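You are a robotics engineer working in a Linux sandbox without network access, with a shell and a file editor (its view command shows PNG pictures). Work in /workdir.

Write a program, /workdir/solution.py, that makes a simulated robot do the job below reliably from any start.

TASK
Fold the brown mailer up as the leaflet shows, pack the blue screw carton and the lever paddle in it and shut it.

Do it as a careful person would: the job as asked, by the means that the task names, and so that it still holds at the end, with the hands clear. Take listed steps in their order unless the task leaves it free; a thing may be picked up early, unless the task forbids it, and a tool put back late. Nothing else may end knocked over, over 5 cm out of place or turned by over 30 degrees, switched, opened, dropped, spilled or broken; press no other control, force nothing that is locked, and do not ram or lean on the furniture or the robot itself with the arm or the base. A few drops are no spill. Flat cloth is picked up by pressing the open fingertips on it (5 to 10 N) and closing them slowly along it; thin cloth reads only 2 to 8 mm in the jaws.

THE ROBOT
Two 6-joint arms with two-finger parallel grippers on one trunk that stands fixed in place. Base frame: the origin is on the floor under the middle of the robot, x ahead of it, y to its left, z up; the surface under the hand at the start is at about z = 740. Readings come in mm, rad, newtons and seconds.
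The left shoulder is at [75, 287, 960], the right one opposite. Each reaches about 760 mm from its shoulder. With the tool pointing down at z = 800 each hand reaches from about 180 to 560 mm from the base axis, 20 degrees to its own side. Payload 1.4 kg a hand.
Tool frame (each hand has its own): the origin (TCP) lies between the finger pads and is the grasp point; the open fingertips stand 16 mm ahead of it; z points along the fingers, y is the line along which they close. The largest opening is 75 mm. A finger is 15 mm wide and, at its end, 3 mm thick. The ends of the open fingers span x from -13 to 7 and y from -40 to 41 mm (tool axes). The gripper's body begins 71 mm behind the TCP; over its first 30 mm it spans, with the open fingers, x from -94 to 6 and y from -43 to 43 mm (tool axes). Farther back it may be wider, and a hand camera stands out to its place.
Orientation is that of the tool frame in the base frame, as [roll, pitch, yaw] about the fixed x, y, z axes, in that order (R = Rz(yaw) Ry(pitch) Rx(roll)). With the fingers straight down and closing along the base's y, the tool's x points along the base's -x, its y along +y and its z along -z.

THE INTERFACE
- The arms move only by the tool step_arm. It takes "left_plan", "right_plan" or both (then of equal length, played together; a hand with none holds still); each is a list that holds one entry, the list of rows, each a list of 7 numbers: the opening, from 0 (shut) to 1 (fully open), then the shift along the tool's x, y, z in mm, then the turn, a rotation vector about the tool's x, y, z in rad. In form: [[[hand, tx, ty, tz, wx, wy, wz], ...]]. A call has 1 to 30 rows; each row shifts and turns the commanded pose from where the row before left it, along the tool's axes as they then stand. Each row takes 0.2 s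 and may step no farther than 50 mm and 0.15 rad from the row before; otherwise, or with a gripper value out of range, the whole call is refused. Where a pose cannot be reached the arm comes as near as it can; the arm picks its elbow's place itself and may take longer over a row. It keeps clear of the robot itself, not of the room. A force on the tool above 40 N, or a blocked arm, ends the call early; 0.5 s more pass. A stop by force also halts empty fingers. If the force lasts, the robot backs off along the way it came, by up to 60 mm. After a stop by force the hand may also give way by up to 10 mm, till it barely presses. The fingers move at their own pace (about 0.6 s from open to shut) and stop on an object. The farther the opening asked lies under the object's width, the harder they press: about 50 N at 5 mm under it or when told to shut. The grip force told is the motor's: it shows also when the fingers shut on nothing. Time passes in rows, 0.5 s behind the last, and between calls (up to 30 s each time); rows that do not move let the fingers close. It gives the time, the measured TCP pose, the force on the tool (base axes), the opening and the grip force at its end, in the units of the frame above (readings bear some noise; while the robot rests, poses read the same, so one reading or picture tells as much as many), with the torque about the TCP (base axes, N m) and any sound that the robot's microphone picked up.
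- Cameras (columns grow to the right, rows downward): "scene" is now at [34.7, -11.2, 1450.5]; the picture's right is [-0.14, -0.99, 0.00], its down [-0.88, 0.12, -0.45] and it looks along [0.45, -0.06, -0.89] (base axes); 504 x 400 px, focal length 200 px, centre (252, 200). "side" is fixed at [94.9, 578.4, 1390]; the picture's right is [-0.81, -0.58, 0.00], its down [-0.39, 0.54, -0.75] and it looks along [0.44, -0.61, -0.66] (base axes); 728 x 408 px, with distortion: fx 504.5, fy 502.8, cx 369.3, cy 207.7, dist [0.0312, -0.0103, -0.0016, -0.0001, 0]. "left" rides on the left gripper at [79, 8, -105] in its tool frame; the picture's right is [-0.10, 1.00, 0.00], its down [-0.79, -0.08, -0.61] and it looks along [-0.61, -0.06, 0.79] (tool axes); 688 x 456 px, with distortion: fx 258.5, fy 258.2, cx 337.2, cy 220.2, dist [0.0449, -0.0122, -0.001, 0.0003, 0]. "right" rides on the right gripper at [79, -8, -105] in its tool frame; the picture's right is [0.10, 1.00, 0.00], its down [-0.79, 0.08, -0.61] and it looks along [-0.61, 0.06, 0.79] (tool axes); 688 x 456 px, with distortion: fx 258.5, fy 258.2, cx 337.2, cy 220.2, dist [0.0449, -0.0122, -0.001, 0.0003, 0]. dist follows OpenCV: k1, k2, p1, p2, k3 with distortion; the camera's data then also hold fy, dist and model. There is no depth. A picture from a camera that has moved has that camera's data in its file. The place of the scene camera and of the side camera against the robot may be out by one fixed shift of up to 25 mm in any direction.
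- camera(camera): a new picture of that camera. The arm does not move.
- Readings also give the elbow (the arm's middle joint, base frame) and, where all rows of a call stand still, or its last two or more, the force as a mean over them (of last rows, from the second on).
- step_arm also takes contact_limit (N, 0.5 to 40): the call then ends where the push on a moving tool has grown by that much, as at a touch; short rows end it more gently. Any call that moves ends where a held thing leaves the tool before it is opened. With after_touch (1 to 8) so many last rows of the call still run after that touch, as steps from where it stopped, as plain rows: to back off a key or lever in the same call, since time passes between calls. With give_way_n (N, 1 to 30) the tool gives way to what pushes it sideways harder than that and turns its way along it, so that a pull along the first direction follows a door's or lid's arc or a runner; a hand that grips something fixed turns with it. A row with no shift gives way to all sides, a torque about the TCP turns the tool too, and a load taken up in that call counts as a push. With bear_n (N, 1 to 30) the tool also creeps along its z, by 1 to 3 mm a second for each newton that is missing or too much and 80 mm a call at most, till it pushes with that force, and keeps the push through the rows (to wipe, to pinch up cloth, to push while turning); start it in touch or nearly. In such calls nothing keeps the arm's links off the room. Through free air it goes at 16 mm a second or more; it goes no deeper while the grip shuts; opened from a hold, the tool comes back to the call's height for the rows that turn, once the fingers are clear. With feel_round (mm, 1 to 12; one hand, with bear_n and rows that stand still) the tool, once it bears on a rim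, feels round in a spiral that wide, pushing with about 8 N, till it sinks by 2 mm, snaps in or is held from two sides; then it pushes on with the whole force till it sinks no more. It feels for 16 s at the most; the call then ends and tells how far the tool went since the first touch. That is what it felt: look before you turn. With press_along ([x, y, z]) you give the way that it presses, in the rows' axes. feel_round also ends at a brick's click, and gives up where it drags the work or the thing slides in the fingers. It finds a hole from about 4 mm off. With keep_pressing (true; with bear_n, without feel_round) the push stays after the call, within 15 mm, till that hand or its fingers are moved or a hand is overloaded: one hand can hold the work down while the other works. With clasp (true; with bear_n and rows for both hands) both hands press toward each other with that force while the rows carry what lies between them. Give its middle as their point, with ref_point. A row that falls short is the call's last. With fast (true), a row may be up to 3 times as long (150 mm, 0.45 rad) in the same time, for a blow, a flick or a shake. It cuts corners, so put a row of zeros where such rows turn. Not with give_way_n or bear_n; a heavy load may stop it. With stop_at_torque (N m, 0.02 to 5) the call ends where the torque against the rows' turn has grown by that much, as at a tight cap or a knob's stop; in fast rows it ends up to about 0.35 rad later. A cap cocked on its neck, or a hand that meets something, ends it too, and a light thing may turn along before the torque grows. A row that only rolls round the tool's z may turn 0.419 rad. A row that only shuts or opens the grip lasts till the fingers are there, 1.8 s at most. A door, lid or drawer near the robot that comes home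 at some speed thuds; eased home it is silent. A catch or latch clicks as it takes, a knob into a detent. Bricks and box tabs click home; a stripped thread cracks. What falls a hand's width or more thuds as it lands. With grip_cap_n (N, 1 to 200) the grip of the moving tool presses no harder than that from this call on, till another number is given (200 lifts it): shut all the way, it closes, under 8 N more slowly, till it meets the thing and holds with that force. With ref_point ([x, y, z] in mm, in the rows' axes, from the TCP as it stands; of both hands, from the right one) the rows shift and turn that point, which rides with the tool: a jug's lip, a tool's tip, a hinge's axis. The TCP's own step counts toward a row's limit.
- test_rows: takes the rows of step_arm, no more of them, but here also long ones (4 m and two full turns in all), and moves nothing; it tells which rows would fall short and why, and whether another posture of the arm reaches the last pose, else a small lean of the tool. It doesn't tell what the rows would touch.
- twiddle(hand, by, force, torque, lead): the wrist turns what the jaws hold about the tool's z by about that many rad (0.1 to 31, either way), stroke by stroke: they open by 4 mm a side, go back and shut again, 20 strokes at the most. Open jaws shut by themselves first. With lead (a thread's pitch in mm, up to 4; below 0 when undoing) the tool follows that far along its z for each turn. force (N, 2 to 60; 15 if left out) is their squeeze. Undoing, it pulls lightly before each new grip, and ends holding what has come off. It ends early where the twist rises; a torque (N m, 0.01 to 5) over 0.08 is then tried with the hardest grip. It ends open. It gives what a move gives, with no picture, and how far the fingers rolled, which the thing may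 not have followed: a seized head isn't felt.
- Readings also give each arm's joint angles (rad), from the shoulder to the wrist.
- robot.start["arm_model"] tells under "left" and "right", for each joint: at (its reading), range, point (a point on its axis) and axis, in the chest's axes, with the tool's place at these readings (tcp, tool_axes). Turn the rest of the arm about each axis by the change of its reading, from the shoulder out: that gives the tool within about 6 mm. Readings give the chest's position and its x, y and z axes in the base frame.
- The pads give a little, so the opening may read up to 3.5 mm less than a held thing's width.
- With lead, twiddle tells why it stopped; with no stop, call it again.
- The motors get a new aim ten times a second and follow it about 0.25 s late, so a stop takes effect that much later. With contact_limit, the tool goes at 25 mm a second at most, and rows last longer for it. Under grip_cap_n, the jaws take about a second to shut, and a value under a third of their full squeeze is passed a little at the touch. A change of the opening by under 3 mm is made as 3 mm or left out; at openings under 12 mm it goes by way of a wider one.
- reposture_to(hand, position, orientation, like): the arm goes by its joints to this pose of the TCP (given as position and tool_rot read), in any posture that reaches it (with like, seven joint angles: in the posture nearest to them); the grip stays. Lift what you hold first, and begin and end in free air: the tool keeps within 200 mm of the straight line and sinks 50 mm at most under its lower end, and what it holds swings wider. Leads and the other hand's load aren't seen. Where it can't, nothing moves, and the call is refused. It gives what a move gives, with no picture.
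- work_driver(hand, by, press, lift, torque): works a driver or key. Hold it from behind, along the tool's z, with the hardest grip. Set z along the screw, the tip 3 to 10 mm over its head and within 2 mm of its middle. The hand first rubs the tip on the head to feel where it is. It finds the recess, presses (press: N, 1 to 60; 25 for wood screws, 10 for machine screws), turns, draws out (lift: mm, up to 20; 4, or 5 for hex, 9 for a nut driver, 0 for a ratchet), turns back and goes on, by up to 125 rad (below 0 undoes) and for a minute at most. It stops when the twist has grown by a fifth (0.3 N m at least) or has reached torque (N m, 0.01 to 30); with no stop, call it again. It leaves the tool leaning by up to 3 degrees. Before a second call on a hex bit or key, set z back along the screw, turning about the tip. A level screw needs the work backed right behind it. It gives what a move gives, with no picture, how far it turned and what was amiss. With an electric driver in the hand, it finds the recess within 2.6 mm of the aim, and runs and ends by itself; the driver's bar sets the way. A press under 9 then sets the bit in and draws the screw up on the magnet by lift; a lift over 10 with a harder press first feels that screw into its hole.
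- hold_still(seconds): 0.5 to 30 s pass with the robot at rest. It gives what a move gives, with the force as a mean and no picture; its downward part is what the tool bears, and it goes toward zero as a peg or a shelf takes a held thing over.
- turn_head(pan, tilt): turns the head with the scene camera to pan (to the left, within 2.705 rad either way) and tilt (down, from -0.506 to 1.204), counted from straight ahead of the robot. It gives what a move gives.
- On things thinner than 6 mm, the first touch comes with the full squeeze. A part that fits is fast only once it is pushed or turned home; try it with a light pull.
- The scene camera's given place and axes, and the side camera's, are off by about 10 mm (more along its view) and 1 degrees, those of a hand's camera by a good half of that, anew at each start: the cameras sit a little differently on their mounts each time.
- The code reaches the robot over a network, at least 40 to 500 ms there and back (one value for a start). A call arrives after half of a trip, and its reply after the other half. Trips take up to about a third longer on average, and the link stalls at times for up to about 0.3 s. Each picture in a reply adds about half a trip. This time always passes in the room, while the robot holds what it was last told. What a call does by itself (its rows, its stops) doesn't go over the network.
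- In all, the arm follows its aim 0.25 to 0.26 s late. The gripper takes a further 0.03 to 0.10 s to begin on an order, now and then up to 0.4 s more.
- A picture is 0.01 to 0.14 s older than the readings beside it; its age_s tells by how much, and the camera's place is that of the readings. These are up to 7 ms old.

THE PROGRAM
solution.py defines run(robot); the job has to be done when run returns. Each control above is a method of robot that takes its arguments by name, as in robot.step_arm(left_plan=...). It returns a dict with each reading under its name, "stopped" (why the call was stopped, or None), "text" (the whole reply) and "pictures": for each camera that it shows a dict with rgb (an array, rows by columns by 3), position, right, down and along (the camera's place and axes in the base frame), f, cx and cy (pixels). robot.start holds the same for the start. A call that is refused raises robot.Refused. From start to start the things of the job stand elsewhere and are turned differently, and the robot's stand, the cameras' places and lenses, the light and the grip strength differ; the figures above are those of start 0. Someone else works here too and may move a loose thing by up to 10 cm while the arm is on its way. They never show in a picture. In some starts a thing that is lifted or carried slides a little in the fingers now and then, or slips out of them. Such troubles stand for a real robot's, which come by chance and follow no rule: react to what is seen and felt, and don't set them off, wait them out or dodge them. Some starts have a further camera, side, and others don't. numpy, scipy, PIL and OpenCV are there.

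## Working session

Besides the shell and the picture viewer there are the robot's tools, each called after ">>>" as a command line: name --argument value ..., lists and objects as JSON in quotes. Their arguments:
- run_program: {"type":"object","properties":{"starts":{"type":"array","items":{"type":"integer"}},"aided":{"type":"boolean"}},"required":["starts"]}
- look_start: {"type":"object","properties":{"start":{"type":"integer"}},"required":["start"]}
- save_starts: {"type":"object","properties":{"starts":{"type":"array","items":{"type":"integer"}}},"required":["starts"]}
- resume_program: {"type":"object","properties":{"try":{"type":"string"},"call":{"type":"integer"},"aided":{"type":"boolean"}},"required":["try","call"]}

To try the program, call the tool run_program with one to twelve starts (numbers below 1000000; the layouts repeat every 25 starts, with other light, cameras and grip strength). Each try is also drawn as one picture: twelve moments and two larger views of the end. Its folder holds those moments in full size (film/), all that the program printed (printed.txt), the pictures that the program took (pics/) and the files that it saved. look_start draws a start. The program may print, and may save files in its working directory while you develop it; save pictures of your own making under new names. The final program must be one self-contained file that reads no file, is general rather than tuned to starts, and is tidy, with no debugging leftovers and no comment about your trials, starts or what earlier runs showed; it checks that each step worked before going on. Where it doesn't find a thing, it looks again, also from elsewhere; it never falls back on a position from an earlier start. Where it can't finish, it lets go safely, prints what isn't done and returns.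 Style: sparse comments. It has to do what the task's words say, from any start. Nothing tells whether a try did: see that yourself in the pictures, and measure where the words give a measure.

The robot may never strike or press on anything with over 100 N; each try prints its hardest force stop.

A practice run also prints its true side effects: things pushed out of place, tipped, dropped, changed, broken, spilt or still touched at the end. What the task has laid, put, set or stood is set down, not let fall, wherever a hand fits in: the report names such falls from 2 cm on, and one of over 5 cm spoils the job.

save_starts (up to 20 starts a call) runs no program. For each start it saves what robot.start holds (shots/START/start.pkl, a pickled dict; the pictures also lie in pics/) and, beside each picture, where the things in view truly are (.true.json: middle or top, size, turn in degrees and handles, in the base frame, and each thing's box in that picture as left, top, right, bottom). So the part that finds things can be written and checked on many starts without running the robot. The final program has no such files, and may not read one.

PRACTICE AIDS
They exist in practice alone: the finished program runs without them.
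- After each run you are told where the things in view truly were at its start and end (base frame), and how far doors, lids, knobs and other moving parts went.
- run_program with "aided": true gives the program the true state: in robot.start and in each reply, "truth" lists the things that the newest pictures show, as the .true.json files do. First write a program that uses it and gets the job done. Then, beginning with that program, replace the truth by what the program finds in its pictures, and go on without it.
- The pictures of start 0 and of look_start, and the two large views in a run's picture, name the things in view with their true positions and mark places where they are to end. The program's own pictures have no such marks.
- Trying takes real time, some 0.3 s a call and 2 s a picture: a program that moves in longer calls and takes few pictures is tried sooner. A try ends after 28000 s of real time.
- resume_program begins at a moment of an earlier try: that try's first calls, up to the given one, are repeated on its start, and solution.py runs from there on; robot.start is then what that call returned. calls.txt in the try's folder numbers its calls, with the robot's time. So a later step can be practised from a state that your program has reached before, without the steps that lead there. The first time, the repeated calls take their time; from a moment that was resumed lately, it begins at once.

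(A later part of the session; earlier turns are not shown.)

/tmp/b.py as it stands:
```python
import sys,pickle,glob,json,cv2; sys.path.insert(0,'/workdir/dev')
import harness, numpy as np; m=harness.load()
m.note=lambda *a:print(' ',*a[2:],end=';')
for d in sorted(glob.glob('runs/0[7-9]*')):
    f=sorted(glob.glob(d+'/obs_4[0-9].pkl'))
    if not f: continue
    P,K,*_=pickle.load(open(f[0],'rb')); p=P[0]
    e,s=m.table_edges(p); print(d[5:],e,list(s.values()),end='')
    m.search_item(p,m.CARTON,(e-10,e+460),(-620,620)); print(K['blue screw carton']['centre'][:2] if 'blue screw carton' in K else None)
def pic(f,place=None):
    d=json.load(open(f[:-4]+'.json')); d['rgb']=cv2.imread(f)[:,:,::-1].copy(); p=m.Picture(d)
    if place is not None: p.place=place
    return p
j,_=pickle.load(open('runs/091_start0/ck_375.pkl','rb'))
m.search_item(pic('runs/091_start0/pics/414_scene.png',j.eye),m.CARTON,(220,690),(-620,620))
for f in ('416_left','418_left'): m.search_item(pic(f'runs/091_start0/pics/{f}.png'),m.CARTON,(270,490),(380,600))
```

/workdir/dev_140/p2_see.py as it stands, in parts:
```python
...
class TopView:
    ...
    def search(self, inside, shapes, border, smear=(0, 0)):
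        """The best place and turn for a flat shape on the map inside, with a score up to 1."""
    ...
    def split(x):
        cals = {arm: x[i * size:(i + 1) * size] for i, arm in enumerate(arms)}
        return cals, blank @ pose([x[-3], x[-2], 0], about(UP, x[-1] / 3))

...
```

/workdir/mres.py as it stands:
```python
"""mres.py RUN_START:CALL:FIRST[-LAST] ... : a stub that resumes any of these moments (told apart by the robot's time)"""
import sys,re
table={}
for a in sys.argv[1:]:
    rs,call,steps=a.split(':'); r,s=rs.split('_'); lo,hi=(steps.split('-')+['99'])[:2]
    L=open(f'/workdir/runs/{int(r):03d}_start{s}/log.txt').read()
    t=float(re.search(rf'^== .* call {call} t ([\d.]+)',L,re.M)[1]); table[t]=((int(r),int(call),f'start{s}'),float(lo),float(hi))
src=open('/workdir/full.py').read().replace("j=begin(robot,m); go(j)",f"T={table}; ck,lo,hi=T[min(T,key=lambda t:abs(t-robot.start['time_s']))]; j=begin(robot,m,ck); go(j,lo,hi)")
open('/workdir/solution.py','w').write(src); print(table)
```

```bash
cd /workdir && sed -n 412,900p dev/p5_job.py; cat dev/run_part.py
```

```text
    def close_right(self):
        arm, holder = self.right, self.left
        fresh = ("outer", 1) not in self.angles
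        if fresh:
            self.steady(holder)
            self.lift_side(arm)
            self.release(holder, 110)
        self.right_wall(holder, 1, np.clip(90 - self.angles["back"], 4, 40))
        self.jaws({holder: 0}, grip_cap_n=30)
        self.bear(holder, 16)
        self.angles["back"] = 90
        self.observe({"back": 8})
        if fresh:
            self.right_wall(arm, -1, 6)
            self.let_go(arm)
            self.observe()
        fork = self.roll_side(arm)
        self.unhand(holder, 0.25)  # a back wall that leans in keeps the rim up
        self.latch(arm, fork)
        self.move({holder: pose(self.box[:3, :3] @ [22, 0, 3]) @ holder.goal}, step=8, free=False)  # an ear that stands out jams its side wall
        dbg('ear in', holder, None)
        self.rise(holder, 90)
        self.let_go(arm, 0.55, 90)
        self.observe()
        return True

    def close_left(self):
        arm, holder = self.left, self.right
        self.clamp_side(holder)
        self.observe()
        self.lift_side(arm)
        self.latch(arm, self.roll_side(arm))
        self.let_go(arm, 0.55, 90)
        self.let_go(holder, 0.55, 90)
        self.park()
        self.observe({"lid": 10, "tuck": 10})
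        return True


BACK_SAG = 14  # degrees by which the back wall leans outward

# For each stroke at a back ear: how many stations to go back by, then stations of the fingertip's height, angle and radius
# with the azimuth, lean and heading of the fingers.
EAR_PATHS = [
    (0, [(15, -66, 64, 95, 44, -10), (15, -46, 36, 95, 44, -10), (17, -12, 28, 95, 46, -12), (22, 32, 25, 88, 50, -18),
         (27, 76, 26, 78, 53, -24)]),
    (4, [(28, 6, 56, 88, 50, 88), (28, 22, 33, 88, 50, 88), (28, 60, 26, 85, 50, 85), (26, 90, 26, 75, 50, 80),
         (22, 118, 26, 60, 50, 75), (18, 140, 27, 50, 48, 75), (15, 158, 29, 42, 46, 68)]),
]

# The inner fingertip's way round a side wall's crease: u, z, lean, jaw width, pitch, along, push along u and z.
SCOOP = [(160, 8, -52, 0, 20, 10, 0, 0), (148, 3, -52, 0, 20, 10, -0.3, -0.6), (124, 3, -52, 0, 20, 10, -0.8, -0.6),
         (108, 3, -52, 0, 20, 10, -0.8, 0), (86, 3, -52, 0, 20, 10, -1, 0), (77, 17, -52, 0, 22, 10, -0.5, 1.2),
         (65, 44, -46, 0, 30, 15, -0.8, 1.1), (42, 73, -40, 0, 38, 22, -1.3, 0.7), (42, 73, -40, 64, 38, 22, -1.3, 0.7),
         (-4, 86, -44, 64, 42, 27, -2, 0), (-24, 85, -35, 60, 46, 30, -2, -1.2), (-38, 75, -25, 52, 48, 30, -1, -2.2)]
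CURL = [(-39, 55, -22, 50, 49, 31, -0.5, -2.5), (-40, 34, -21, 50, 50, 33, -0.5, -2)]
RAIL = np.array([4, 0, -87])
# Loads on the rim: down, inward, outward at the fingertips, and the fingers' lean.
RIM_LOADS = [(12, 3, 0, -21), (18, 8, 0, -18), (20, 12, 0, -15), (20, 12, 0, -14)]
LATCH_LOADS = [(8, 0, 0), (16, 2, 2), (23, 5, 3)]


# ---------------------------------------------------------------- the two items

class Packer(Sides):
    taken = None
    berth = 18  # mm of extra room between a grasping hand and the robot's platform

    def grasp_pose(self, arm, item, place, choices):
        """How this hand takes the item across its width, or None; a choice is a skew, a pitch and a roll."""
        for skew, pitch, roll in choices:
            for flip in sorted((0, 180), key=lambda a: abs(wrap(yaw_of(place) + a - arm.bearing(place[:3, 3])))):
                toward = np.sign(wrap(arm.bearing(place[:3, 3]) - yaw_of(place) - flip))
                T = place @ pose([item.hold, 0, 5 + 0.3 * roll], facing(flip + toward * skew, pitch, toward * roll))
                if arm.reaches(T, self.berth) and arm.reaches(raised(T, 25), self.berth):
                    return T

    def pick(self, item, place, choices):
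        """Looks again from just above the item and takes it; gives the hand and its pose in the item's frame."""
        arm = self.arm_at(np.sign(place[1, 3]))
        for _ in range(4):
            T = self.grasp_pose(arm, item, place, choices)
            if T is None:
                raise Failed(f"the {item.name} is out of reach")
            in_view = T @ pose([-110 * max(0, T[2, 0]), 0, 0])
            self.travel({arm: arm.above(in_view, 80)}, grips={arm: [1]}, grip_cap_n=200)
            before, (x, y) = place, place[:2, 3]
            place = search_item(self.look(arm), item, (x - 110, x + 110), (y - 110, y + 110))
            if place is None:
                self.phantoms.append(before)
                raise Failed(f"the {item.name} is no longer where it was")
            if gap(before, place)[0] < 14:
                break
        T = self.grasp_pose(arm, item, place, choices)
        if T is None:
            raise Failed(f"the {item.name} is out of reach")
        try:
            self.move({arm: raised(T, 24)}, step=18, exact=2.5)
            self.move({arm: T}, step=8, free=False)
        except Stopped as stop:
            self.berth += 10 * stop.short
            raise
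        self.pinch(arm, item.squeeze, item.name, 12, item.width + 12)
        self.taken = arm, T
        return arm, inv(place) @ arm.tip()

    def carry(self, arm, poses):
        if arm.goal[2, 3] < TABLE + 20:
            self.move({arm: raised(arm.goal, 18)}, step=9, free=False, carrying=True)
        self.travel({arm: poses}, carrying=True)

    def put(self, arm, T, over):
        """Carries the held item low through the poses in over, sets it down at T and lets go."""
        self.carry(arm, over)
        self.move({arm: raised(T, 25)}, step=18, free=False, exact=3, carrying=True)
        self.follow({arm: [raised(T, h) for h in (17, 10, 5, 2, 0)]}, rest=2)
        dbg('set', arm, None)
        self.taken = None
        self.let_go(arm, min(1, (arm.opening + 14) / 75), 95)

    def put_back(self):
        """Returns an item that is still in the jaws to where it was taken from."""
        if self.taken:
            (arm, T), self.taken = self.taken, None
            self.jaws({arm: 0})
            if arm.opening > 12:
                clear = [arm.above(arm.goal, 95), arm.above(T, 95)] if gap(arm.goal, self.box)[0] < 170 else []
                self.put(arm, T, clear + [raised(T, 28)])

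    def swept(self):
        """Points of the table that the mailer or the hands will pass over while it is folded."""
        turned, square = self.turned(self.lid_side()), self.square()
        body = EDGE_POINTS[EDGE_POINTS[:, 1] < 130]
        shares = np.linspace(0, 1, 10)
        return np.concatenate([apply(between(self.box, turned, t), EDGE_POINTS[::3]) for t in shares]
                              + [apply(between(turned, square, t), body[::3]) for t in shares]
                              + [square[:3, 3] + np.mgrid[-70:81:15, -300:301:15, 0:1].reshape(3, -1).T])

    def draw_in(self, item, place):
        """Drags an item that lies too far off nearer, past the mailer, with the fingertips on its top."""
        arm, outline = self.arm_at(np.sign(place[1, 3])), apply(self.box, EDGE_POINTS)
        bearing = arm.bearing(place[:3, 3])
        start = apply(place, [item.hold, 0, 3]) + about(UP, bearing) @ [6, 0, 0]
        tracks = [start - np.outer(np.arange(0, 141, 7), about(UP, bearing - arm.side * a)[:, 0]) for a in (0, 15, 30, 45)]
        track = max(tracks, key=lambda track: min(np.linalg.norm(outline - track[8:, None], axis=-1).min(), 60))
        T = arm.leaning(start, bearing - arm.side * 90, 20, room=40)
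        self.travel({arm: raised(T, 40)}, grips={arm: [0]}, grip_cap_n=200)
        self.move({arm: T}, step=8, free=False)
        dbg('on top', arm, None)
        self.follow({arm: [pose(spot, T[:3, :3]) for spot in track]}, push={arm: down(3)})
        dbg('drawn', arm, None)
        self.rise(arm)

    def clear_away(self, item):
        """Moves an item that lies in the way, or is awkward to reach, to the side."""
        place, swept = self.find_item(item), self.swept()
        side = np.sign(place[1, 3])
        far = np.linalg.norm(place[:2, 3] - self.arm_at(side).points[0, :2]) > 480
        if far and self.grasp_pose(self.arm_at(side), item, place, PLAIN) is None:
            self.draw_in(item, place)
            place = self.find_item(item)

        def room(P):
            return np.linalg.norm(swept - P[:3, 3], axis=1).min()

        def handy(P, least):
            return room(P) > least and abs(P[1, 3]) > 300 and self.grasp_pose(self.arm_at(side), item, P, PLAIN) is not None

        if handy(place, 55):
            return True
        spots = [flat(x, side * y, 0) for x in np.arange(max(330, self.edge + 70), self.edge + 400, 20)
                 for y in np.arange(min(460, self.sides[side] - 65), 250, -20)]
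        spot = next(P for P in sorted(spots, key=lambda P: (-min(room(P), 75), np.hypot(P[0, 3] - 400, abs(P[1, 3]) - 460))) if handy(P, 0))
        arm, grip = self.pick(item, place, PLAIN + SLANTED)
        goals = [spot @ pose(R=about(UP, a)) @ grip for a in range(0, 360, 15)]
        goal = min(filter(arm.reaches, goals), key=lambda G: abs(yaw_of(G @ inv(pose(R=facing())))))
        self.put(arm, goal, [raised(goal, 28)])
        return handy(self.find_item(item), 50)

    def pack(self, item):
        least = self.empty.setdefault(item.name, self.filled()) + 260
        if self.filled() < least:
            place = self.find_item(item)
            if gap(place, self.box)[0] < 70:
                return True
            if self.grasp_pose(self.arm_at(np.sign(place[1, 3])), item, place, PLAIN) is None:
                self.clear_away(item)
                place = self.find_item(item)
            arm, grip = self.pick(item, place, PLAIN)
            slot = min((pose([item.slot, 13, CARD], about(UP, a)) @ grip for a in (90, -90)),
                       key=lambda G: gap(self.box @ G, self.at(0, 0, 0))[1])

            def beside(distance, height):
                return self.box @ pose([-arm.side * distance, -10, height], slot[:3, :3])

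            # The hand turns well away from the standing lid.
            outward = max(0, 330 - arm.side * (arm.goal[1, 3] - self.box[1, 3]))
            self.carry(arm, [arm.near(pose([0, arm.side * outward, 18]) @ arm.goal), beside(320, 28)])
            self.observe()
            self.put(arm, self.box @ slot, [beside(200, 28), beside(200, 90), raised(self.box @ slot, 85)])
            self.park(arm)
            self.observe()
        return self.filled() > least

    def filled(self):
        """How much of the mailer's floor is covered by something other than card (mm²)."""
        x, y = self.box[:2, 3]
        view = TopView(self.scene(), TABLE + 18, (x - 100, x + 100), (y - 100, y + 100), 2)
        inside = np.all(np.abs(apply(inv(self.box), view.points)[..., :2]) < (76, 48), -1)
        area = 4 * (inside & (view.tone < -0.25)).sum()
        note('filled', area)
        return area


PLAIN = [(0, pitch, roll) for pitch in (30, 20) for roll in (0, 6, 12)]
SLANTED = [(0, 8, 12), (15, 32, 12), (0, 0, 0), (0, -14, 0), (0, -25, 0), (0, -34, 0), (20, -30, 0)]


# ---------------------------------------------------------------- the lid

class Job(Packer):
    def wing_fork(self, arm, along, pitch):
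        s = -arm.side
        return Fork(arm, self.hinge(("wing", s), s * along), s, pitch)

    def take_lid(self, arm):
        """Pinches the lid and its flat wing from the side, which stands the lid upright."""
        self.angles["lid"] = 0
        fork = self.wing_fork(arm, -28, -20)
        self.travel({arm: arm.near(fork(76, 16, -90, 75, along=10))}, grips={arm: [1]}, grip_cap_n=200)
        self.move({arm: fork(-17, 16, -90, 75)}, step=18, exact=2.5)
        dbg('astride', arm, fork.frame)
        widths = (66, 57, 48, 39, 30, 21, 12)
        self.follow({arm: [fork(-17, min(16, w / 2), -90, w) for w in widths]}, grips={arm: [w / 75 for w in widths]}, rest=0)
        self.pinch(arm, 30, "lid")
        self.slide(arm, self.square())
        arm.grasp = inv(self.lid()) @ arm.tip()

    def lid(self, angle=None):
        return self.box @ folded(self.angles if angle is None else {"back": 90, "lid": angle})["lid"]

    def swing_lid(self, arms, angle, weight=8):
        """Turns the lid to this angle by the hands that hold it."""
        steps = np.linspace(self.angles["lid"], angle, 3 + int(abs(angle - self.angles["lid"]) / 6))[1:]
        self.follow({arm: [self.lid(a) @ arm.grasp for a in steps] for arm in arms}, push={arm: down(weight) for arm in arms}, rest=2)
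        self.angles = {**self.angles, "lid": angle}
        dbg('swung', arms[0], None)

    def fold_flap(self, arm, crease, start, end, stiffness, wing=None):
        """One finger pushes a flap of the lid round its crease, while the other passes behind the lid."""
        def station(angle, radius, width=56, push=1.0):
            c, s = np.cos(np.radians(angle)), np.sin(np.radians(angle))
            force = push * np.clip(20 + angle, 0, 29 + 0.4 * angle) * stiffness / radius
            return radius * c, radius * s, np.interp(angle, (0, 100), (-78, -90)), width, crease.pitch, 0, -s * force, c * force

        angle, radius, push = start - 26, 47, 1.0
        first = station(angle, radius, push=0)
        outside = crease(first[0] + 34, *first[1:4])
        self.travel({arm: [arm.near(outside @ pose([0, 0, -30])), outside]}, grips={arm: [56 / 75]}, grip_cap_n=200)
        self.move({arm: crease(*first[:4])}, step=18, exact=2.5)
        for _ in range(9):
            goal = min(angle + 34, end)
            self.trace([crease], [station(angle, radius, push=push), station(goal, np.interp(goal, (0, 120), (46, 36)), push=push)], step=9)
            if wing:  # the mailer twists under the push
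                self.angles[wing], local = goal, inv(self.box) @ crease.frame
                self.observe({wing: 15})
                crease.frame = self.box @ local
            u, _, z = apply(inv(crease.frame), arm.tip()[:3, 3]) + [0, 0, 28]
            before, angle, radius = angle, np.degrees(np.arctan2(z, u)), np.hypot(u, z)
            dbg(f'arc {angle:.0f} {radius:.0f} {push:.1f}', arm, crease.frame)
            push += 0.4 * (angle < before + 16)
            if goal == end and angle > end - 12:
                return station(angle, radius)
        raise Failed("a flap of the lid does not fold")

    def fold_tuck(self, arm):
        crease = Fork(arm, self.hinge("tuck", -25), 1, 20)
        self.fold_flap(arm, crease, 22, 118, 2.5)
        self.leave_flap(arm, crease, 56)

    def fold_wing(self, arm, along):
        """Folds this hand's wing well in and keeps it between the jaws, against the lid."""
        crease = self.wing_fork(arm, along, -17)
        self.flatten_wings([crease], self.fold_flap(arm, crease, 0, 118, 1.7, ("wing", -arm.side)))

    def flatten_wings(self, forks, *stations):
        self.trace(forks, [*stations, (-21, 28, -90, 31, -17, 0, -1.5, -1), (-24, 16, -90, 18, -17, 0, -1, 0),
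                           (-24, 7, -90, 9, -17, 0, 0, 0)], step=8)
        for fork in forks:
            self.pinch(fork.arm, 22, "folded wing", 3.3, 12)
            fork.arm.grasp = inv(self.lid()) @ fork.arm.goal
            self.angles["wing", -fork.arm.side] = 172

    def leave_wing(self, arm, width=30):
        self.leave_flap(arm, self.wing_fork(arm, 0, -17), width)
        self.angles["wing", -arm.side] = WING_REST

    def take_wings(self):
        """Takes the lid again by both folded wings at once, so that the two pushes cancel."""
        self.angles.update({("wing", 1): WING_REST, ("wing", -1): WING_REST})
        self.observe({"lid": 15, "tuck": 10})
        forks, start = [self.wing_fork(arm, 4, -17) for arm in self.arms], (50, 27, -90, 50, -17, 0, 0, 0)
        self.travel({fork.arm: [fork.arm.near(fork(u, *start[1:6])) for u in (90, 50)] for fork in forks},
                    grips={arm: [50 / 75] for arm in self.arms}, grip_cap_n=200)
        dbg('beside', self.left, forks[0].frame)
        self.flatten_wings(forks, start, (0, 27, -90, 50, -17, 0, -1, 0), (-14, 28, -90, 44, -17, 0, -2.5, -0.5))
        self.bear(self.left, 8)
        self.leave_wing(self.right)
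        self.park(self.right)

    def ridge(self, arm, elevation):
        return Fork(arm, self.lid(90 - elevation) @ CREASES["tuck"][0] @ pose([0, -30, 0]), 1, 15)

    def far_place(self):
        """As far off as the right hand reaches over the lid: nearer, the left wrist could not follow the lid down."""
        over = inv(self.box) @ self.ridge(self.right, 47)(*RIDGE[0][:6])
        near_enough = (x for x in range(475, 440, -3) if self.right.solve(flat(x + 3, -6, -88) @ over, self.right.links())[1] < 5)
        return flat(next(near_enough, 440), 0, -93)

    def shut_lid(self, arm, holder):
        """Leads the tuck flap in behind the front wall and presses the lid home."""
        crease = self.ridge(arm, 47)
        T = crease(*RIDGE[0][:6])
        self.travel({arm: [arm.near(arm.goal @ pose([0, 0, -30])), arm.eased(self.slant([150, 0, 200], 70, 45, 90)), arm.near(T @ pose([0, 0, -35]))]},
                    grips={arm: [RIDGE[0][3] / 75]}, grip_cap_n=200)
        self.move({arm: T}, step=15, exact=2)
        dbg('astride', arm, crease.frame)
        self.trace([crease], RIDGE[:3], step=8)
        dbg('ridge', arm, crease.frame)
        self.trace([crease], RIDGE[2:], step=8, rest=2)
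        dbg('ridge', arm, crease.frame)
        elevations = [e for e in range(44, 24, -3) if holder.reaches(self.lid(90 - e) @ holder.grasp)] or [47]
        forks = [self.ridge(arm, e) for e in elevations]
        self.follow({arm: [fork(*RIDGE[-1][:6]) for fork in forks], holder: [self.lid(90 - e) @ holder.grasp for e in elevations]},
                    push={arm: [-4 * fork.frame[:3, 0] - 1.5 * UP for fork in forks], holder: -4 * UP})
        self.angles["lid"] = 90 - elevations[-1]
        dbg(f'lowered {elevations[-1]}', holder, None)
        self.leave_wing(holder, 17)
        self.travel({holder: [holder.near(holder.goal @ pose([0, 0, -30])), self.parked(holder)]})
        dbg('holder gone', arm, None)
        self.follow({arm: [self.ridge(arm, e)(*RIDGE[-1][:6]) for e in range(elevations[-1] - 2, 17, -3)]}, push={arm: down(2.5)})
        dbg('entered', arm, None)
        T = arm.tip()
        finger = np.array([0, np.sign(T[:3, 1] @ self.box[:3, 1]), 0])
        spot, upright = apply(T, finger * arm.opening / 2), self.at(0, 0, 0, 90, 15, -6)

        def on_finger(rows):
            path, pushes = [], []
            for place, width, share, weight in rows:
                R = between(T, upright, share)[:3, :3]
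                force = -weight * (UP + 0.3 * (place[2] > TABLE + 72) * self.box[:3, 1])
                path.append(pose(place - R @ finger * width / 2, R))
                pushes.append(np.r_[force, np.cross(R @ finger * width / 2, force)])
            self.follow({arm: path}, push={arm: pushes}, grips={arm: [row[1] / 75 for row in rows]})
            dbg(f'on finger {np.round(apply(inv(self.box), apply(arm.tip(), finger * arm.opening / 2)))} {np.round(apply(inv(self.box), place))}', arm, None)

        on_finger([(spot, w, share, 3.5) for w, share in ((38, 0.12), (41, 0.27), (44, 0.42), (47, 0.56))])
        on_finger([(spot, w, share, 3.5) for w, share in ((52, 0.7), (58, 0.85), (64, 1), (70, 1))])
        home = spot - 4 * self.box[:3, 1] + (TABLE + 70 - spot[2]) * UP
        on_finger([(spot + (home - spot) * t, 70, 1, 5 + 3 * t) for t in (0.25, 0.5, 0.75, 1)])
        for force in (10, 18):
            T = raised(arm.tip(), -2)
            self.follow({arm: [T]}, push={arm: np.r_[-force * UP, np.cross(T[:3, :3] @ finger * 35, -force * UP)]}, rest=2)
            dbg('press', arm, None)
        self.release(arm, 70)

    def leave_flap(self, arm, fork, width=30):
        arm.press, arm.grasp = 0, None
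        T = arm.tip()
        self.follow({arm: [T] * 3}, grips={arm: [arm.grip, width / 75]}, grip_cap_n=200)
        self.follow({arm: [pose(T[:3, 3] + d * fork.frame[:3, 0], T[:3, :3]) for d in (6, 14, 24, 36, 50, 70)]})
        dbg('left', arm, fork.frame)

    def fold_lid_flaps(self):
        """Leaves the lid half shut in the left hand, with tuck flap and wings folded."""
        left, right = self.arms
        again = self.angles.get(("wing", -1), 0) > 100
        if again:
            self.take_wings()
        else:
            self.take_lid(left)
        self.swing_lid([left], 25)
        left.press = 10
        self.observe()
        self.fold_tuck(right)
        self.move({right: right.eased(self.slant([170, 20, 200], 80, 45, 90))})
        self.angles["tuck"] = 65
        if not again:
            self.swing_lid([left], -4)
            self.bear(left, 14)
            self.observe()
            self.fold_wing(right, -18)
            self.bear(right, 14)
            self.leave_flap(left, self.wing_fork(left, -28, -20))
            self.observe()
            self.fold_wing(left, 4)
            self.leave_wing(right)
        self.slide(left, self.far_place())
        self.observe()
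        self.swing_lid([left], 43, 6)
        self.observe()
        return True

    def lid_angle(self):
        """Measures the lid from the side, where a gap shows best."""
        arm = self.right
        self.travel({arm: [arm.above(arm.goal, 200), arm.eased(self.at(300, -30, 160, 70, 30))]}, grips={arm: [1]})
        self.observe({"lid": 12, "tuck": 10}, [arm])
        return self.angles["lid"]

    def close(self):
        arm = self.right
        if self.angles["lid"] < 72:
            if self.left.opening > 12:
                self.fold_lid_flaps()
            self.shut_lid(arm, self.left)
            self.angles.update({"lid": 88, "tuck": 88})
        else:
            self.hold(arm, self.at(0, -30, 68, 0, 15), 20)
            self.release(arm, 70)
        shut = self.lid_angle() > 85.5
        self.park()
        return shut

    def let_all_go(self):
        with suppress(Failed):
            self.put_back()
        for arm in sorted(self.arms, key=lambda arm: arm.press):
            with suppress(Failed):
                if arm.grasp is not None:  # rising would drag the lid along
                    self.leave_flap(arm, self.wing_fork(arm, 0, -17))
                self.let_go(arm, min(1, arm.opening / 75 + 0.4), 110)
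        for arm in self.arms:
            with suppress(Failed):
                self.park(arm)

    def ensure(self, what, step, *arguments):
        """Does a step again until it tells that it has worked."""
        for _ in range(5):
            mark(self, what)
            try:
                if step(*arguments):
                    return
            except Failed as error:
                note('FAILED', what, error)
                print(f"Trouble while trying to {what}: {error}")
                self.let_all_go()
                if self.eye is not None:
                    with suppress(Failed):
                        self.observe(dict.fromkeys(self.slack, 15))
        raise Failed(f"could not {what}")

    def steps(self):
        """The job in its order: what each step is called, what does it, and with what."""
        items = (CARTON, PADDLE)
        make_room = [(f"move the {item.name} aside", self.clear_away, item) for item in items] + [("move the mailer within reach", self.draw_near)]
        return [
            ("find the flat mailer", self.find_blank),
            ("calibrate the arms", self.calibrate),
            *make_room * 2,
            ("lift the front wall", self.stand_front),
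            ("turn the mailer sideways", self.turn_sideways),
            ("lift the tuck flap", self.lift_tuck),
            ("raise the back wall", self.raise_back),
            ("raise the front wall", self.raise_front),
            ("turn the mailer square", self.turn_square),
            *((f"fold the {arm.name} ears", self.fold_ears, arm) for arm in self.arms),
            ("roll the right side", self.close_right),
            ("roll the left side", self.close_left),
            *((f"pack the {item.name}", self.pack, item) for item in items),
            ("fold the wings and the tuck flap", self.fold_lid_flaps),
            ("shut the lid", self.close),
        ]


WING_REST = 103  # degrees that a wing springs back to once it has been folded flat

# The same for the front fingertip round the tuck flap's crease, with the other fingertip ending on the lid.
RIDGE = [(32, 33, -136, 60, 15, 0, 0, 0), (16, 42, -136, 64, 15, 0, -1, 0.5), (1, 42, -134, 61, 15, 0, -3, 0),
         (-12, 38, -129, 50, 15, 0, -4.5, -0.5), (-22, 31, -123, 38, 15, 0, -4.5, 0.5)]


def run(robot):
    job = Job(robot)
    steps = job.steps()
    try:
        while steps:
            job.ensure(*steps[0])
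            steps.pop(0)
    except Exception as error:
        with suppress(Exception):
            job.let_all_go()
        print(f"Stopped: {error}. Not done:", "; ".join(dict.fromkeys(step[0] for step in steps)))
    else:
        print("The mailer is folded, packed and shut.")
```

```bash
cd /workdir && cat latch.py; python latch.py 'runs/14*' | tail -40; cat exp.py; cat exp_latch.py | head -60
```

```text
import re,glob,sys
for f in sorted(glob.glob(sys.argv[1]+'/log.txt')):
    L=open(f).read(); out=[]
    for st in ('10','11'):
        m=re.search(rf'STEP {st}\n(.*?)(END|$)',L,re.S)
        if m: out.append(sum(len(re.findall('pinched side wall',p.split('FAILED')[0].split('== roll')[0])) for p in m[1].split(' over |')[1:]))
    print(f[5:-8],out,end='; ')
140_start156 [1, 1]; 140_start157 [1, 2]; 140_start158 [5, 1]; 140_start159 [2, 1]; 140_start160 [1, 1]; 140_start161 [1, 1]; 140_start162 [1, 1]; 140_start163 [1, 1]; 140_start164 [2, 1]; 140_start165 [1, 1]; 140_start166 [1, 1]; 140_start167 [1, 1]; """exp.py PATCHFILE RUN_START:CALL:STEPS ... : a resume stub with a patch applied"""
import sys,os
os.system('python mres.py '+' '.join(sys.argv[2:]))
s=open('/workdir/solution.py').read().replace('@guard',open(sys.argv[1]).read()+'\n@guard')
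open('/workdir/solution.py','w').write(s)
import sys; sys.path.insert(0,'/workdir/dev')
from harness import *
m=load(); globals().update({k:v for k,v in m.__dict__.items() if k[0]!='_'})
def latch(self, arm, fork):
    outward, clicks = fork.frame[:3, 0], self.clicks
    mark(self,'latch')
    def log(tag):
        P=inv(fork.frame)@arm.tip(); F=fork.frame[:3,:3].T@(np.linalg.solve(arm.jacobian(arm.q,m.TIP)[1].T,arm.lag()*m.STIFFNESS*1000))[:3]
        o,r,i=true('Router'),true('Rwall top'),true('Rinner'); A=np.radians(np.cumsum([o,r,i])); L=np.array([65.2,6.8,65.3])
        D=turn_of(fork(0,0,0,0,49)[:3,:3].T@arm.tip()[:3,:3])
        note(self.robot.n,tag,'|',o,r,i,'tab %.2f %.2f'%(L@np.cos(A),1.5+L@np.sin(A)),'f/b',true('front'),true('back'),'ears',true('Rfe'),true('Rbe'),'| tip',np.round(P[:3,3]),'rot',np.round(np.degrees(D)),'F',np.round(F),'o',arm.opening,'g',self.robot.last['right_grip_force'])
    def press(weight, inward, tips, opening, cap=200):
        T=arm.tip()
        T = pose(T[:3, 3] - 2.5 * UP + 0.2 * (tips - inward) * outward, T[:3, :3])
        force = -weight * UP - inward * outward
        self.follow({arm: [T]}, push={arm: np.r_[force + tips * outward, np.cross(T[:3, :3] @ RAIL, force)]}, grips={arm: [opening / 75]}, grip_cap_n=cap, rest=2)
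        self.look(); log(f'press {weight} {inward} {tips} {opening} {cap}')
    for load in PREBEND: press(*load)
    for k in range(3):
        u, _, z = apply(inv(fork.frame), arm.tip()[:3, 3]); wide = max(arm.opening, 26)
        self.trace(arm, fork, [(u - wide / 2, z, 0, wide, 49, 33, 0, -8), (u - wide / 2, z + 5, 0, wide, 47, 33, 0, 0), (-10, z + 3, 0, 14, 46, 31, 0, 0)], step=6, grip_cap_n=200)
        self.look(); log('drawn')
        seq=[[(10,2,3,14),(18,4,4,14),(18,4,4,0,3),(18,4,4,0,7),(18,4,4,0,14),(18,4,4,0,24),(18,4,4,0,40)],
             [(0,0,0,11),(8,0,0,11),(18,4,0,11),(24,8,0,11)],
             [(0,0,0,10),(8,0,0,10),(18,4,0,10),(24,8,0,10)]][k]
        for load in seq:
            if self.clicks == clicks: press(*load)
        if self.clicks > clicks: return True
m.Sides.latch=latch
@guard
def run(robot):
    j=begin(robot,m,(86,248,17)); j.close_right()
```

```bash
cd /workdir && python b.py 140_start158 10 260 | tail -45; cat dev/harness.py
```

```text
"""dev only: builds the program from its parts, adds checkpoints, logging and debug pictures"""
import os, sys, pickle, types, glob, time, traceback
import numpy as np
np.set_printoptions(precision=1,suppress=True,linewidth=220)
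def load():
    m=types.ModuleType('prog'); sys.modules['prog']=m; m.note=note; m.dbg=dbg; m.mark=mark; m.DRY=DRY; m.report=report; m.shot=shot
    for f in sorted(glob.glob('/workdir/dev/p[0-9]_*.py')): exec(compile(open(f).read(),f,'exec'),m.__dict__)
    return m
LOG=[None]
def note(*a):
    s=' '.join(str(round(float(x),1)) if isinstance(x,(float,np.floating)) else str(x) for x in a)
    if LOG[0] is None: print(s)
    else: LOG[0].write(s+'\n'); LOG[0].flush()
class Wrap:
    def __init__(s,robot,n=0): s.r=robot; s.n=n; s.start=robot.start; s.Refused=robot.Refused; s.truth=robot.start.get('truth'); s.last=__import__('collections').defaultdict(int,robot.start); s.T={}
    def __getattr__(s,k):
        f=getattr(s.r,k)
        def g(**kw):
            prev=s.last; t=time.time(); r=f(**kw); s.n+=1; a=s.T.setdefault(k,[0,0,0]); a[0]+=1; a[1]+=time.time()-t; a[2]+=r.get('time_s',s.last.get('time_s',0))-s.last.get('time_s',0); TIMES.update(s.T)
            if r.get('truth'): s.truth=r['truth']; KNOW.update({t['name']:t for t in r['truth']})
            if 'time_s' in r: s.last=r
            for key in r:
                if key not in KNOWN and key!='stops so far' and not key.startswith('stopped') and not key.startswith(('left_','right_')) and 'joints allow' not in key: note('  [',s.n,key,':',r[key],']')
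            if r.get('stopped'): note('  [',s.n,'STOPPED',r['stopped'][:70],'forces before',prev['left_contact_force'],prev['right_contact_force'],'after',r['left_contact_force'],r['right_contact_force'],']')
            return r
        return g
KNOWN={'stopped','text','time_s','chest position','chest axes','head pan, tilt','truth','pictures','taken'}
def short(n): return n.replace('brown mailer ','').replace('right ','R').replace('left ','L').replace(' wall','').replace('front ear','fe').replace('back ear','be').replace('lid wing','wing')
def state(job,tag='',cams=('scene',)):
    """takes pictures (so the truth is fresh) and logs the true angles"""
    if DRY[0]: return {}
    T={t['name']:t for t in job.robot.truth or []} if not cams else {}
    for c in cams:
        p=job.look({'left':job.left,'right':job.right}.get(c)); SHOTS.append((f'{job.robot.n} {tag}',p.rgb,c))
        for t in job.robot.truth or []: T[t['name']]=t
        KNOW.update({t['name']:t for t in job.robot.truth or []})
        pickle.dump(([p],dict(KNOW),job.box,dict(job.angles),None,getattr(job,'gauge',None),set(job.slack)),open(f'obs_{job.robot.n}.pkl','wb'))
    m=T.get('brown mailer',{})
    D=sys.modules['prog'].inv(job.box)@true_box(job) if m else np.eye(4)
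    return f"#{job.robot.n} {tag} | box {D[0,3]:.0f} {D[1,3]:.0f} {sys.modules['prog'].yaw_of(D):.0f}"+(f" tilt {m.get('tilt')}" if m.get('tilt') else '')+' | '+line()
SHOTS=[]; KNOW={}; TIMES={}
def sheet():
    import cv2
    if not SHOTS: return
    ims=[]
    for tag,rgb,c in SHOTS:
        rgb=np.asarray(rgb)
        if c=='scene': rgb=rgb[90:290,110:394]
        elif c!='side': rgb=rgb[60:340,130:544]
        im=cv2.resize(rgb,(560,380),interpolation=cv2.INTER_CUBIC); im=(255*(im/255.)**0.8).astype(np.uint8)
        cv2.putText(im,tag,(5,20),0,0.6,(255,255,0),2); ims.append(im)
    for k in range(0,len(ims),12):
        P=ims[k:k+12]; P+=[P[0]*0]*(-len(P)%3)
        cv2.imwrite(f'sheet{k//12}.jpg',np.vstack([np.hstack(P[i:i+3]) for i in range(0,len(P),3)])[:,:,::-1],[1,88])
def mark(job,name):
    if DRY[0]: return
    w=job.robot; job.robot=None
    pickle.dump((job,w.n),open(f'ck_{w.n}.pkl','wb')); job.robot=w
    note('==',name,'call',w.n,'t',w.last.get('time_s'))
def begin(robot,m,ck=None):
    LOG[0]=open('log.txt','w')
    if ck is None: job=m.Job(Wrap(robot))
    else: job,n=pickle.load(open(glob.glob(f'/workdir/runs/{ck[0]:03d}_*{ck[2] if ck[2:] else str()}/ck_{ck[1]}.pkl')[0],'rb')); job.robot=Wrap(robot,n)
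    JOB[0]=job; return job
JOB=[None]
def guard(f):
    def run(robot):
        t=time.time()
        try: f(robot)
        except Exception: note(traceback.format_exc()[-900:])
        finally: sheet(); JOB[0] and mark(JOB[0],'end'); note('real s',time.time()-t,{k:np.round(v) for k,v in TIMES.items()})
    return run
DRY=[False]; ROWS=[0]; TRACE=[]

def dbg(tag,arm=None,frame=None,cams=()):
    """logs true angles and the arm's tip (and tilt) in a frame"""
    j=JOB[0]; m=sys.modules['prog']
    if DRY[0]: return
    T=state(j,tag,cams)
    if arm is not None:
        F=m.inv(j.box if frame is None else frame); P=F@arm.tip(); G=F@arm.goal; r=lambda v:' '.join(f'{x:.0f}' for x in v)
        T+=f" | tip {r(P[:3,3])} off {r(P[:3,3]-G[:3,3])} F {r(F[:3,:3]@(np.linalg.solve(arm.jacobian(arm.q,m.TIP)[1].T,arm.lag()*m.STIFFNESS*1000))[:3])} o{arm.opening:.0f} g{j.robot.last[arm.name+'_grip_force']:.0f}"
    note(T)
def true(name,default=0):
    return next((t['now'] for n,t in KNOW.items() if short(n)==name),default)
KEY={'front':'front wall','back':'back wall','lid':'lid','tuck':'tuck flap'}
for s_,w_ in ((1,'right'),(-1,'left')):
    KEY.update({('front ear',s_):w_+' front ear',('back ear',s_):w_+' back ear',('wing',s_):w_+' lid wing',('outer',s_):w_+' outer wall',('rim',s_):w_+' wall top',('inner',s_):w_+' inner wall'})
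def true_box(job):
    m=sys.modules['prog']; b=KNOW['brown mailer']; return getattr(job,'gauge',np.eye(4))@m.flat(*b['centre'][:2],b['yaw'])
def gauge(job):
    m=sys.modules['prog']
    if 'brown mailer' in KNOW:
        job.gauge=np.eye(4); job.gauge=job.box@m.inv(true_box(job)); note('gauge',job.box[:2,3]-KNOW['brown mailer']['centre'][:2],m.yaw_of(job.gauge),'edge',job.edge)
def report(job,pictures,fit,loose):
    m=sys.modules['prog']; n=job.robot.n
    for p in pictures: p.cache=p.small=None
    pickle.dump((pictures,dict(KNOW),job.box,dict(job.angles),loose,getattr(job,'gauge',None),set(job.slack)),open(f'obs_{n}.pkl','wb'))
    SHOTS.append((f'{n} obs',pictures[0].rgb,'scene'))
    if 'brown mailer' not in KNOW: return note(f'#{n} obs',fit.box[:2,3],m.yaw_of(fit.box),'share',int(fit.share*100),{k:round(fit.angles[k]) for k in loose or ()})
    D=m.inv(true_box(job))@fit.box; M=m.inv(job.box)@fit.box
    note(f'#{n} obs err',D[:2,3],m.yaw_of(D),'moved',M[:2,3],m.yaw_of(M),'share',int(fit.share*100),' '.join(f"{short(KEY[k])}:{fit.angles[k]:.0f}/{true(short(KEY[k])):.0f}" for k in loose or ()),'|',line())
def line():
    return ' '.join(f"{short(n)}={t['now']:.0f}" for n,t in sorted(KNOW.items()) if 'now' in t and abs(t['now'])>1.5 and abs(t['now']-LASTLINE.get(n,0))>1.5 and not LASTLINE.update({n:t['now']}))
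LASTLINE={}
def shot(job,arm):
    if DRY[0]: return
    p=job.look(arm); SHOTS.append((f'{job.robot.n} shot',p.rgb,arm.name)); pickle.dump(([p],dict(KNOW),job.box,dict(job.angles),None,getattr(job,'gauge',None),set(job.slack)),open(f'obs_{job.robot.n}.pkl','wb'))
WANT={2:{'front':24},4:{'tuck flap':10},5:{'back':66},6:{'front':70},8:{'Lbe':60,'Lfe':60},9:{'Rbe':60,'Rfe':60},10:{'Rwall top':74},11:{'Lwall top':74},14:{'Lwing':95,'Rwing':95}}
SHOW={2:['front'],3:['front'],4:['tuck flap'],5:['back','lid'],6:['front','back'],7:['front','back'],8:['Lbe','Lfe','back','front'],9:['Rbe','Rfe','back','front'],10:['Rwall top','Rinner','Router'],11:['Lwall top','Linner','Louter','Rwall top'],14:['Lwing','Rwing','tuck flap','lid'],15:['lid','tuck flap','Lwing','Rwing']}
def go(j,first=-1,last=99,strict=True):
    """runs the job's steps first..last; stops where the truth shows a failure"""
    if first<0: j.ensure(*j.steps()[0]); j.ensure(*j.steps()[1]); gauge(j); mark(j,'cal')
    for k,step in enumerate(j.steps()[2:],-4):
        k=k if k>1 else (k+4)/5
        if first<=k<=last:
            note('STEP',k); j.ensure(*step)
            note('END',f"{k}@{j.robot.last['time_s']:.0f}",*[f'{true(n):.0f}' for n in SHOW.get(k,())])
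            for n,v in WANT.get(k,{}).items():
                if strict and KNOW and true(n)<v: return note('ABORT',n,true(n))Traceback (most recent call last):
  File "/workdir/b.py", line 5, in <module>
    r,s=a[0].split('_'); L=open(f'/workdir/runs/{int(r):03d}_start{s}/log.txt').read().split('\n'); lo,hi=(a[1].split('-')*2)[:2]; k=-1
                           ~~~~^^^^^^^^^^^^^^^^^^^^^^^^^^^^^^^^^^^^^^^^^^^^^^^^
FileNotFoundError: [Errno 2] No such file or directory: '/workdir/runs/140_startstart158/log.txt'
```

```bash
cd /workdir && python b.py 140_158 10 230 | tail -42; echo; python b.py 140_156 10 230 | tail -12
```

```text
== roll the right side call 256 t 483.2
#265 obs err [0.  0.3] 0.3 moved [-0.   0.2] -0.1 share 74  | 
plant right [ 1.1 -2.8 -2.3]
squeeze -2.5 69.0
#274 stroke | box -0 -0 -0 | Rinner=26 Rrim=6 | tip 27 2 17 off -4 2 -2 F -9 3 -25 o68 g10
squeeze -2.5 67.2
#277 stroke | box -0 -0 -0 | Rinner=41 | tip 27 2 18 off -2 2 -2 F -12 6 -25 o64 g8
#280 obs err [-0.1  0.3] 0.2 moved [-0.1  0. ] -0.1 share 76 Rinner:16/15 | Rinner=15
#284 pinched ear | box -3 -1 -0 |  | tip -91 42 37 off -1 -0 -5 F 3 4 -3 o3 g18
#285 righted | box 1 -10 4 | back=92 Lbe=85 | tip -92 11 27 off -2 -13 -3 F -5 -6 -3 o3 g17
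#290 obs err [0.4 0.2] -0.1 moved [  0.9 -10.1] 3.7 share 74 back:94/92 | 
#293 pinched ear | box -0 -0 0 | Rfe=89 | tip 90 -29 37 off 0 2 1 F 2 0 -6 o3 g16
#294 righted | box 1 1 1 | front=92 | tip 90 -21 29 off 0 3 -0 F -5 14 -3 o3 g17
#297 obs err [-0.   0.8] -0.3 moved [0.7 1.4] 0.8 share 52  | Rfe=80
#301 over | box -1 -1 0 | Rfe=90 Rinner=58 Router=90 Rrim=28 | tip -21 33 73 off -4 3 3 F -3 1 6 o52 g0
#302 in | box -1 -1 0 | Rinner=105 | tip -21 36 34 off -5 3 9 F -7 9 -16 o49 g2
#303 press 12 3 0 -21 lean -23 | box -1 -1 0 | Rinner=103 Rrim=32 | tip -23 35 32 off -3 -1 2 F -11 12 -17 o49 g0
#304 press 18 8 0 -18 lean -20 | box -1 -1 0 | Rinner=82 Rrim=55 | tip -25 32 28 off -5 -3 -1 F -14 7 -20 o49 g1
#305 press 20 12 0 -15 lean -17 | box -1 -1 0 | Rbe=92 Rinner=74 Rrim=66 | tip -26 33 26 off -3 -0 1 F -20 9 -25 o50 g4
#306 press 20 12 0 -14 lean -15 | box -1 -1 0 | Rbe=90 | tip -24 33 25 off 0 -1 2 F -21 10 -28 o50 g5
#309 pinched side wall | box -1 -7 0 | back=82 Lbe=79 Rinner=115 | tip 90 28 26 off -0 -3 -5 F 7 -8 6 o8 g41
#310 press 8 0 0 None lean -2 | box -1 -7 0 |  | tip -4 26 22 off -1 -2 -0 F 1 2 -15 o8 g41
#311 press 16 2 2 None lean -2 | box -1 -7 0 |  | tip -5 25 20 off -1 -1 0 F 0 2 -22 o8 g41
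#312 press 23 5 3 None lean -2 | box -1 -7 0 |  | tip -5 21 14 off 0 -4 -3 F -2 6 -27 o8 g41
#314 pinched side wall | box -4 -3 1 | Lbe=77 Rrim=64 | tip 86 33 24 off -4 2 4 F -3 8 5 o8 g55
#315 press 8 0 0 None lean -2 | box -4 -3 1 |  | tip -9 32 22 off -2 -1 2 F -2 9 -15 o9 g5
#316 press 16 2 2 None lean -2 | box -4 -3 1 | Rinner=113 Rrim=67 | tip -10 31 19 off -1 -1 -1 F 2 1 -22 o9 g5
#317 press 23 5 3 None lean -2 | box -4 -3 1 | Rinner=110 Rrim=70 | tip -10 25 12 off -0 -6 -4 F 0 2 -28 o9 g5
#319 pinched side wall | box -5 -3 1 | Rinner=113 Rrim=67 | tip 85 35 23 off -5 4 3 F 4 -5 6 o9 g22
#320 press 8 0 0 None lean -3 | box -5 -3 1 |  | tip -9 35 22 off -1 0 3 F 1 2 -16 o9 g22
#321 press 16 2 2 None lean -3 | box -4 -3 1 tilt 1 |  | tip -9 33 19 off -0 -2 -0 F 1 1 -24 o9 g22
#322 press 23 5 3 None lean -3 | box -4 -3 1 tilt 1 |  | tip -10 29 16 off -0 -3 -1 F -0 1 -30 o9 g22
#324 pinched side wall | box -4 -3 1 |  | tip 85 34 23 off -5 3 3 F 5 -6 6 o8 g55
#325 press 8 0 0 None lean -3 | box -4 -3 1 |  | tip -9 34 21 off -1 0 2 F 1 1 -16 o9 g6
#326 press 16 2 2 None lean -3 | box -4 -3 1 tilt 1 | Rinner=108 Rrim=72 | tip -10 33 20 off -2 -1 1 F 0 3 -23 o9 g5
#327 press 23 5 3 None lean -3 | box -4 -3 1 tilt 1 | Rinner=103 Rrim=77 | tip -9 28 13 off 2 -5 -5 F -0 2 -28 o9 g5
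  [ 328 heard : click, click ]
#329 pinched side wall | box -4 -4 2 | back=88 Rinner=100 Rrim=80 | tip 86 34 22 off -4 3 2 F 3 -4 7 o9 g55
#330 press 23 5 3 None lean -3 | box -3 -4 1 |  | tip -10 29 15 off -2 -5 -3 F 0 2 -28 o9 g6
#331 ear in | box -3 -4 1 | Lbe=113 Rinner=98 Rrim=82 | tip -77 20 23 off -5 -4 -4 F 12 9 -1 o18 g1
#335 obs err [-0.5  0.2] -0.1 moved [ 7.  -4.6] 3.1 share 57  | front=88 Lbe=88 Rinner=96
END 10@624 83 96 90

#285 press 18 8 0 -18 lean -19 | box 0 -1 0 | Rinner=72 Rrim=65 | tip -22 34 22 off -4 -1 -1 F -14 7 -22 o49 g1
#286 press 20 12 0 -15 lean -17 | box 0 -1 0 | Rrim=68 | tip -22 35 22 off -1 1 4 F -23 13 -27 o50 g4
#287 press 20 12 0 -14 lean -14 | box 0 -1 0 |  | tip -20 35 21 off 2 1 3 F -22 10 -29 o50 g6
#290 pinched side wall | box -1 -8 0 | back=86 Lbe=84 Rinner=111 Rrim=69 | tip 90 29 24 off 0 -2 -3 F 7 -5 8 o8 g51
#291 press 8 0 0 None lean -1 | box -1 -8 0 |  | tip -3 28 18 off -1 -1 -2 F 2 1 -13 o9 g5
#292 press 16 2 2 None lean -1 | box -1 -9 1 | Rinner=101 Rrim=80 | tip -4 27 13 off -1 -2 -3 F 3 0 -20 o9 g5
  [ 293 heard : click, click ]
#293 press 23 5 3 None lean -1 | box -1 -9 1 | Rinner=99 Rrim=81 | tip -2 22 6 off 3 -4 -4 F -1 2 -28 o9 g5
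#294 press 23 5 3 None lean -1 | box -1 -9 1 | Rinner=92 Rrim=88 | tip -2 21 5 off 0 -1 1 F -2 3 -31 o9 g5
#295 ear in | box -1 -9 1 | Lbe=107 Rinner=90 Rrim=91 | tip -79 24 24 off -8 -2 -3 F 12 9 -1 o18 g0
#299 obs err [-0.4  2.1] 0.1 moved [ 7.2 -7.4] 2.3 share 66  | front=88 Lbe=91
END 10@625 90 89 90
```

```bash
cd /workdir && cat > /tmp/ls.py <<'E'
import re,glob,collections
C=collections.Counter()
for f in sorted(glob.glob('runs/1[1-4]*/log.txt')):
    L=open(f).read()
    for st in ('10','11'):
        m=re.search(rf'STEP {st}\n(.*?)(END|$)',L,re.S)
        if not m: continue
        parts=m[1].split('pinched side wall')
        k=0
        for p in parts[1:]:
            lines=p.split('\n')
            pr=[l for l in lines if re.search(r'press \d+ \d+ \d+ None',l)]
            if not pr: continue
            g0=int(re.search(r' g(\d+)',lines[0])[1]); g1=int(re.search(r' g(\d+)',pr[0])[1])
            k+=1
            ok='click' in p or len(pr)==1
            C[st,min(k,3),'slack' if g1<12 else 'tight',ok]+=1
            if g1>=12: print(f[5:-8],st,k,g0,g1,ok)
for k in sorted(C): print(k,C[k])
E
python /tmp/ls.py
```

```text
111_start61 10 1 33 33 True
111_start69 10 1 33 33 False
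111_start69 10 2 28 28 False
111_start69 10 3 30 30 False
111_start70 10 1 35 35 False
111_start71 11 1 28 29 False
111_start77 10 1 34 34 True
116_start81 10 1 38 38 False
116_start82 11 1 40 40 True
116_start84 10 1 28 28 True
116_start86 10 1 33 33 False
116_start90 10 1 32 33 True
116_start91 10 1 28 27 False
116_start91 10 2 26 26 False
116_start91 11 1 40 40 False
119_start100 10 1 20 20 False
119_start101 10 1 38 38 True
119_start102 10 1 29 29 False
119_start92 10 1 27 26 False
119_start93 10 1 37 37 True
119_start94 10 1 36 37 False
119_start95 10 1 35 35 True
119_start98 10 1 27 27 False
119_start98 10 2 33 33 False
119_start99 11 1 29 28 True
123_start104 10 1 24 24 False
123_start104 10 2 23 23 False
123_start110 10 1 32 32 False
123_start112 11 1 28 28 True
123_start115 10 1 27 26 True
131_start140 11 1 39 39 True
131_start143 10 1 30 30 False
131_start144 10 1 36 37 False
131_start145 10 1 30 30 True
131_start145 11 1 33 33 False
131_start146 11 1 38 37 False
131_start147 10 1 31 31 True
131_start149 10 1 38 37 True
131_start150 11 1 31 30 False
133_start141 10 1 22 23 True
133_start154 10 1 30 30 False
133_start154 10 2 32 33 False
133_start154 11 1 26 26 False
137_start155 10 1 33 32 True
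140_start157 11 1 32 31 False
140_start158 10 1 41 41 False
140_start158 10 3 22 22 False
140_start159 10 1 32 32 False
140_start164 10 1 29 30 True
('10', 1, 'slack', True) 49
('10', 1, 'tight', False) 17
('10', 1, 'tight', True) 14
('10', 2, 'slack', False) 2
('10', 2, 'slack', True) 24
('10', 2, 'tight', False) 5
('10', 3, 'slack', True) 11
('10', 3, 'tight', False) 2
('11', 1, 'slack', False) 4
('11', 1, 'slack', True) 62
('11', 1, 'tight', False) 7
('11', 1, 'tight', True) 4
('11', 2, 'slack', True) 15
```

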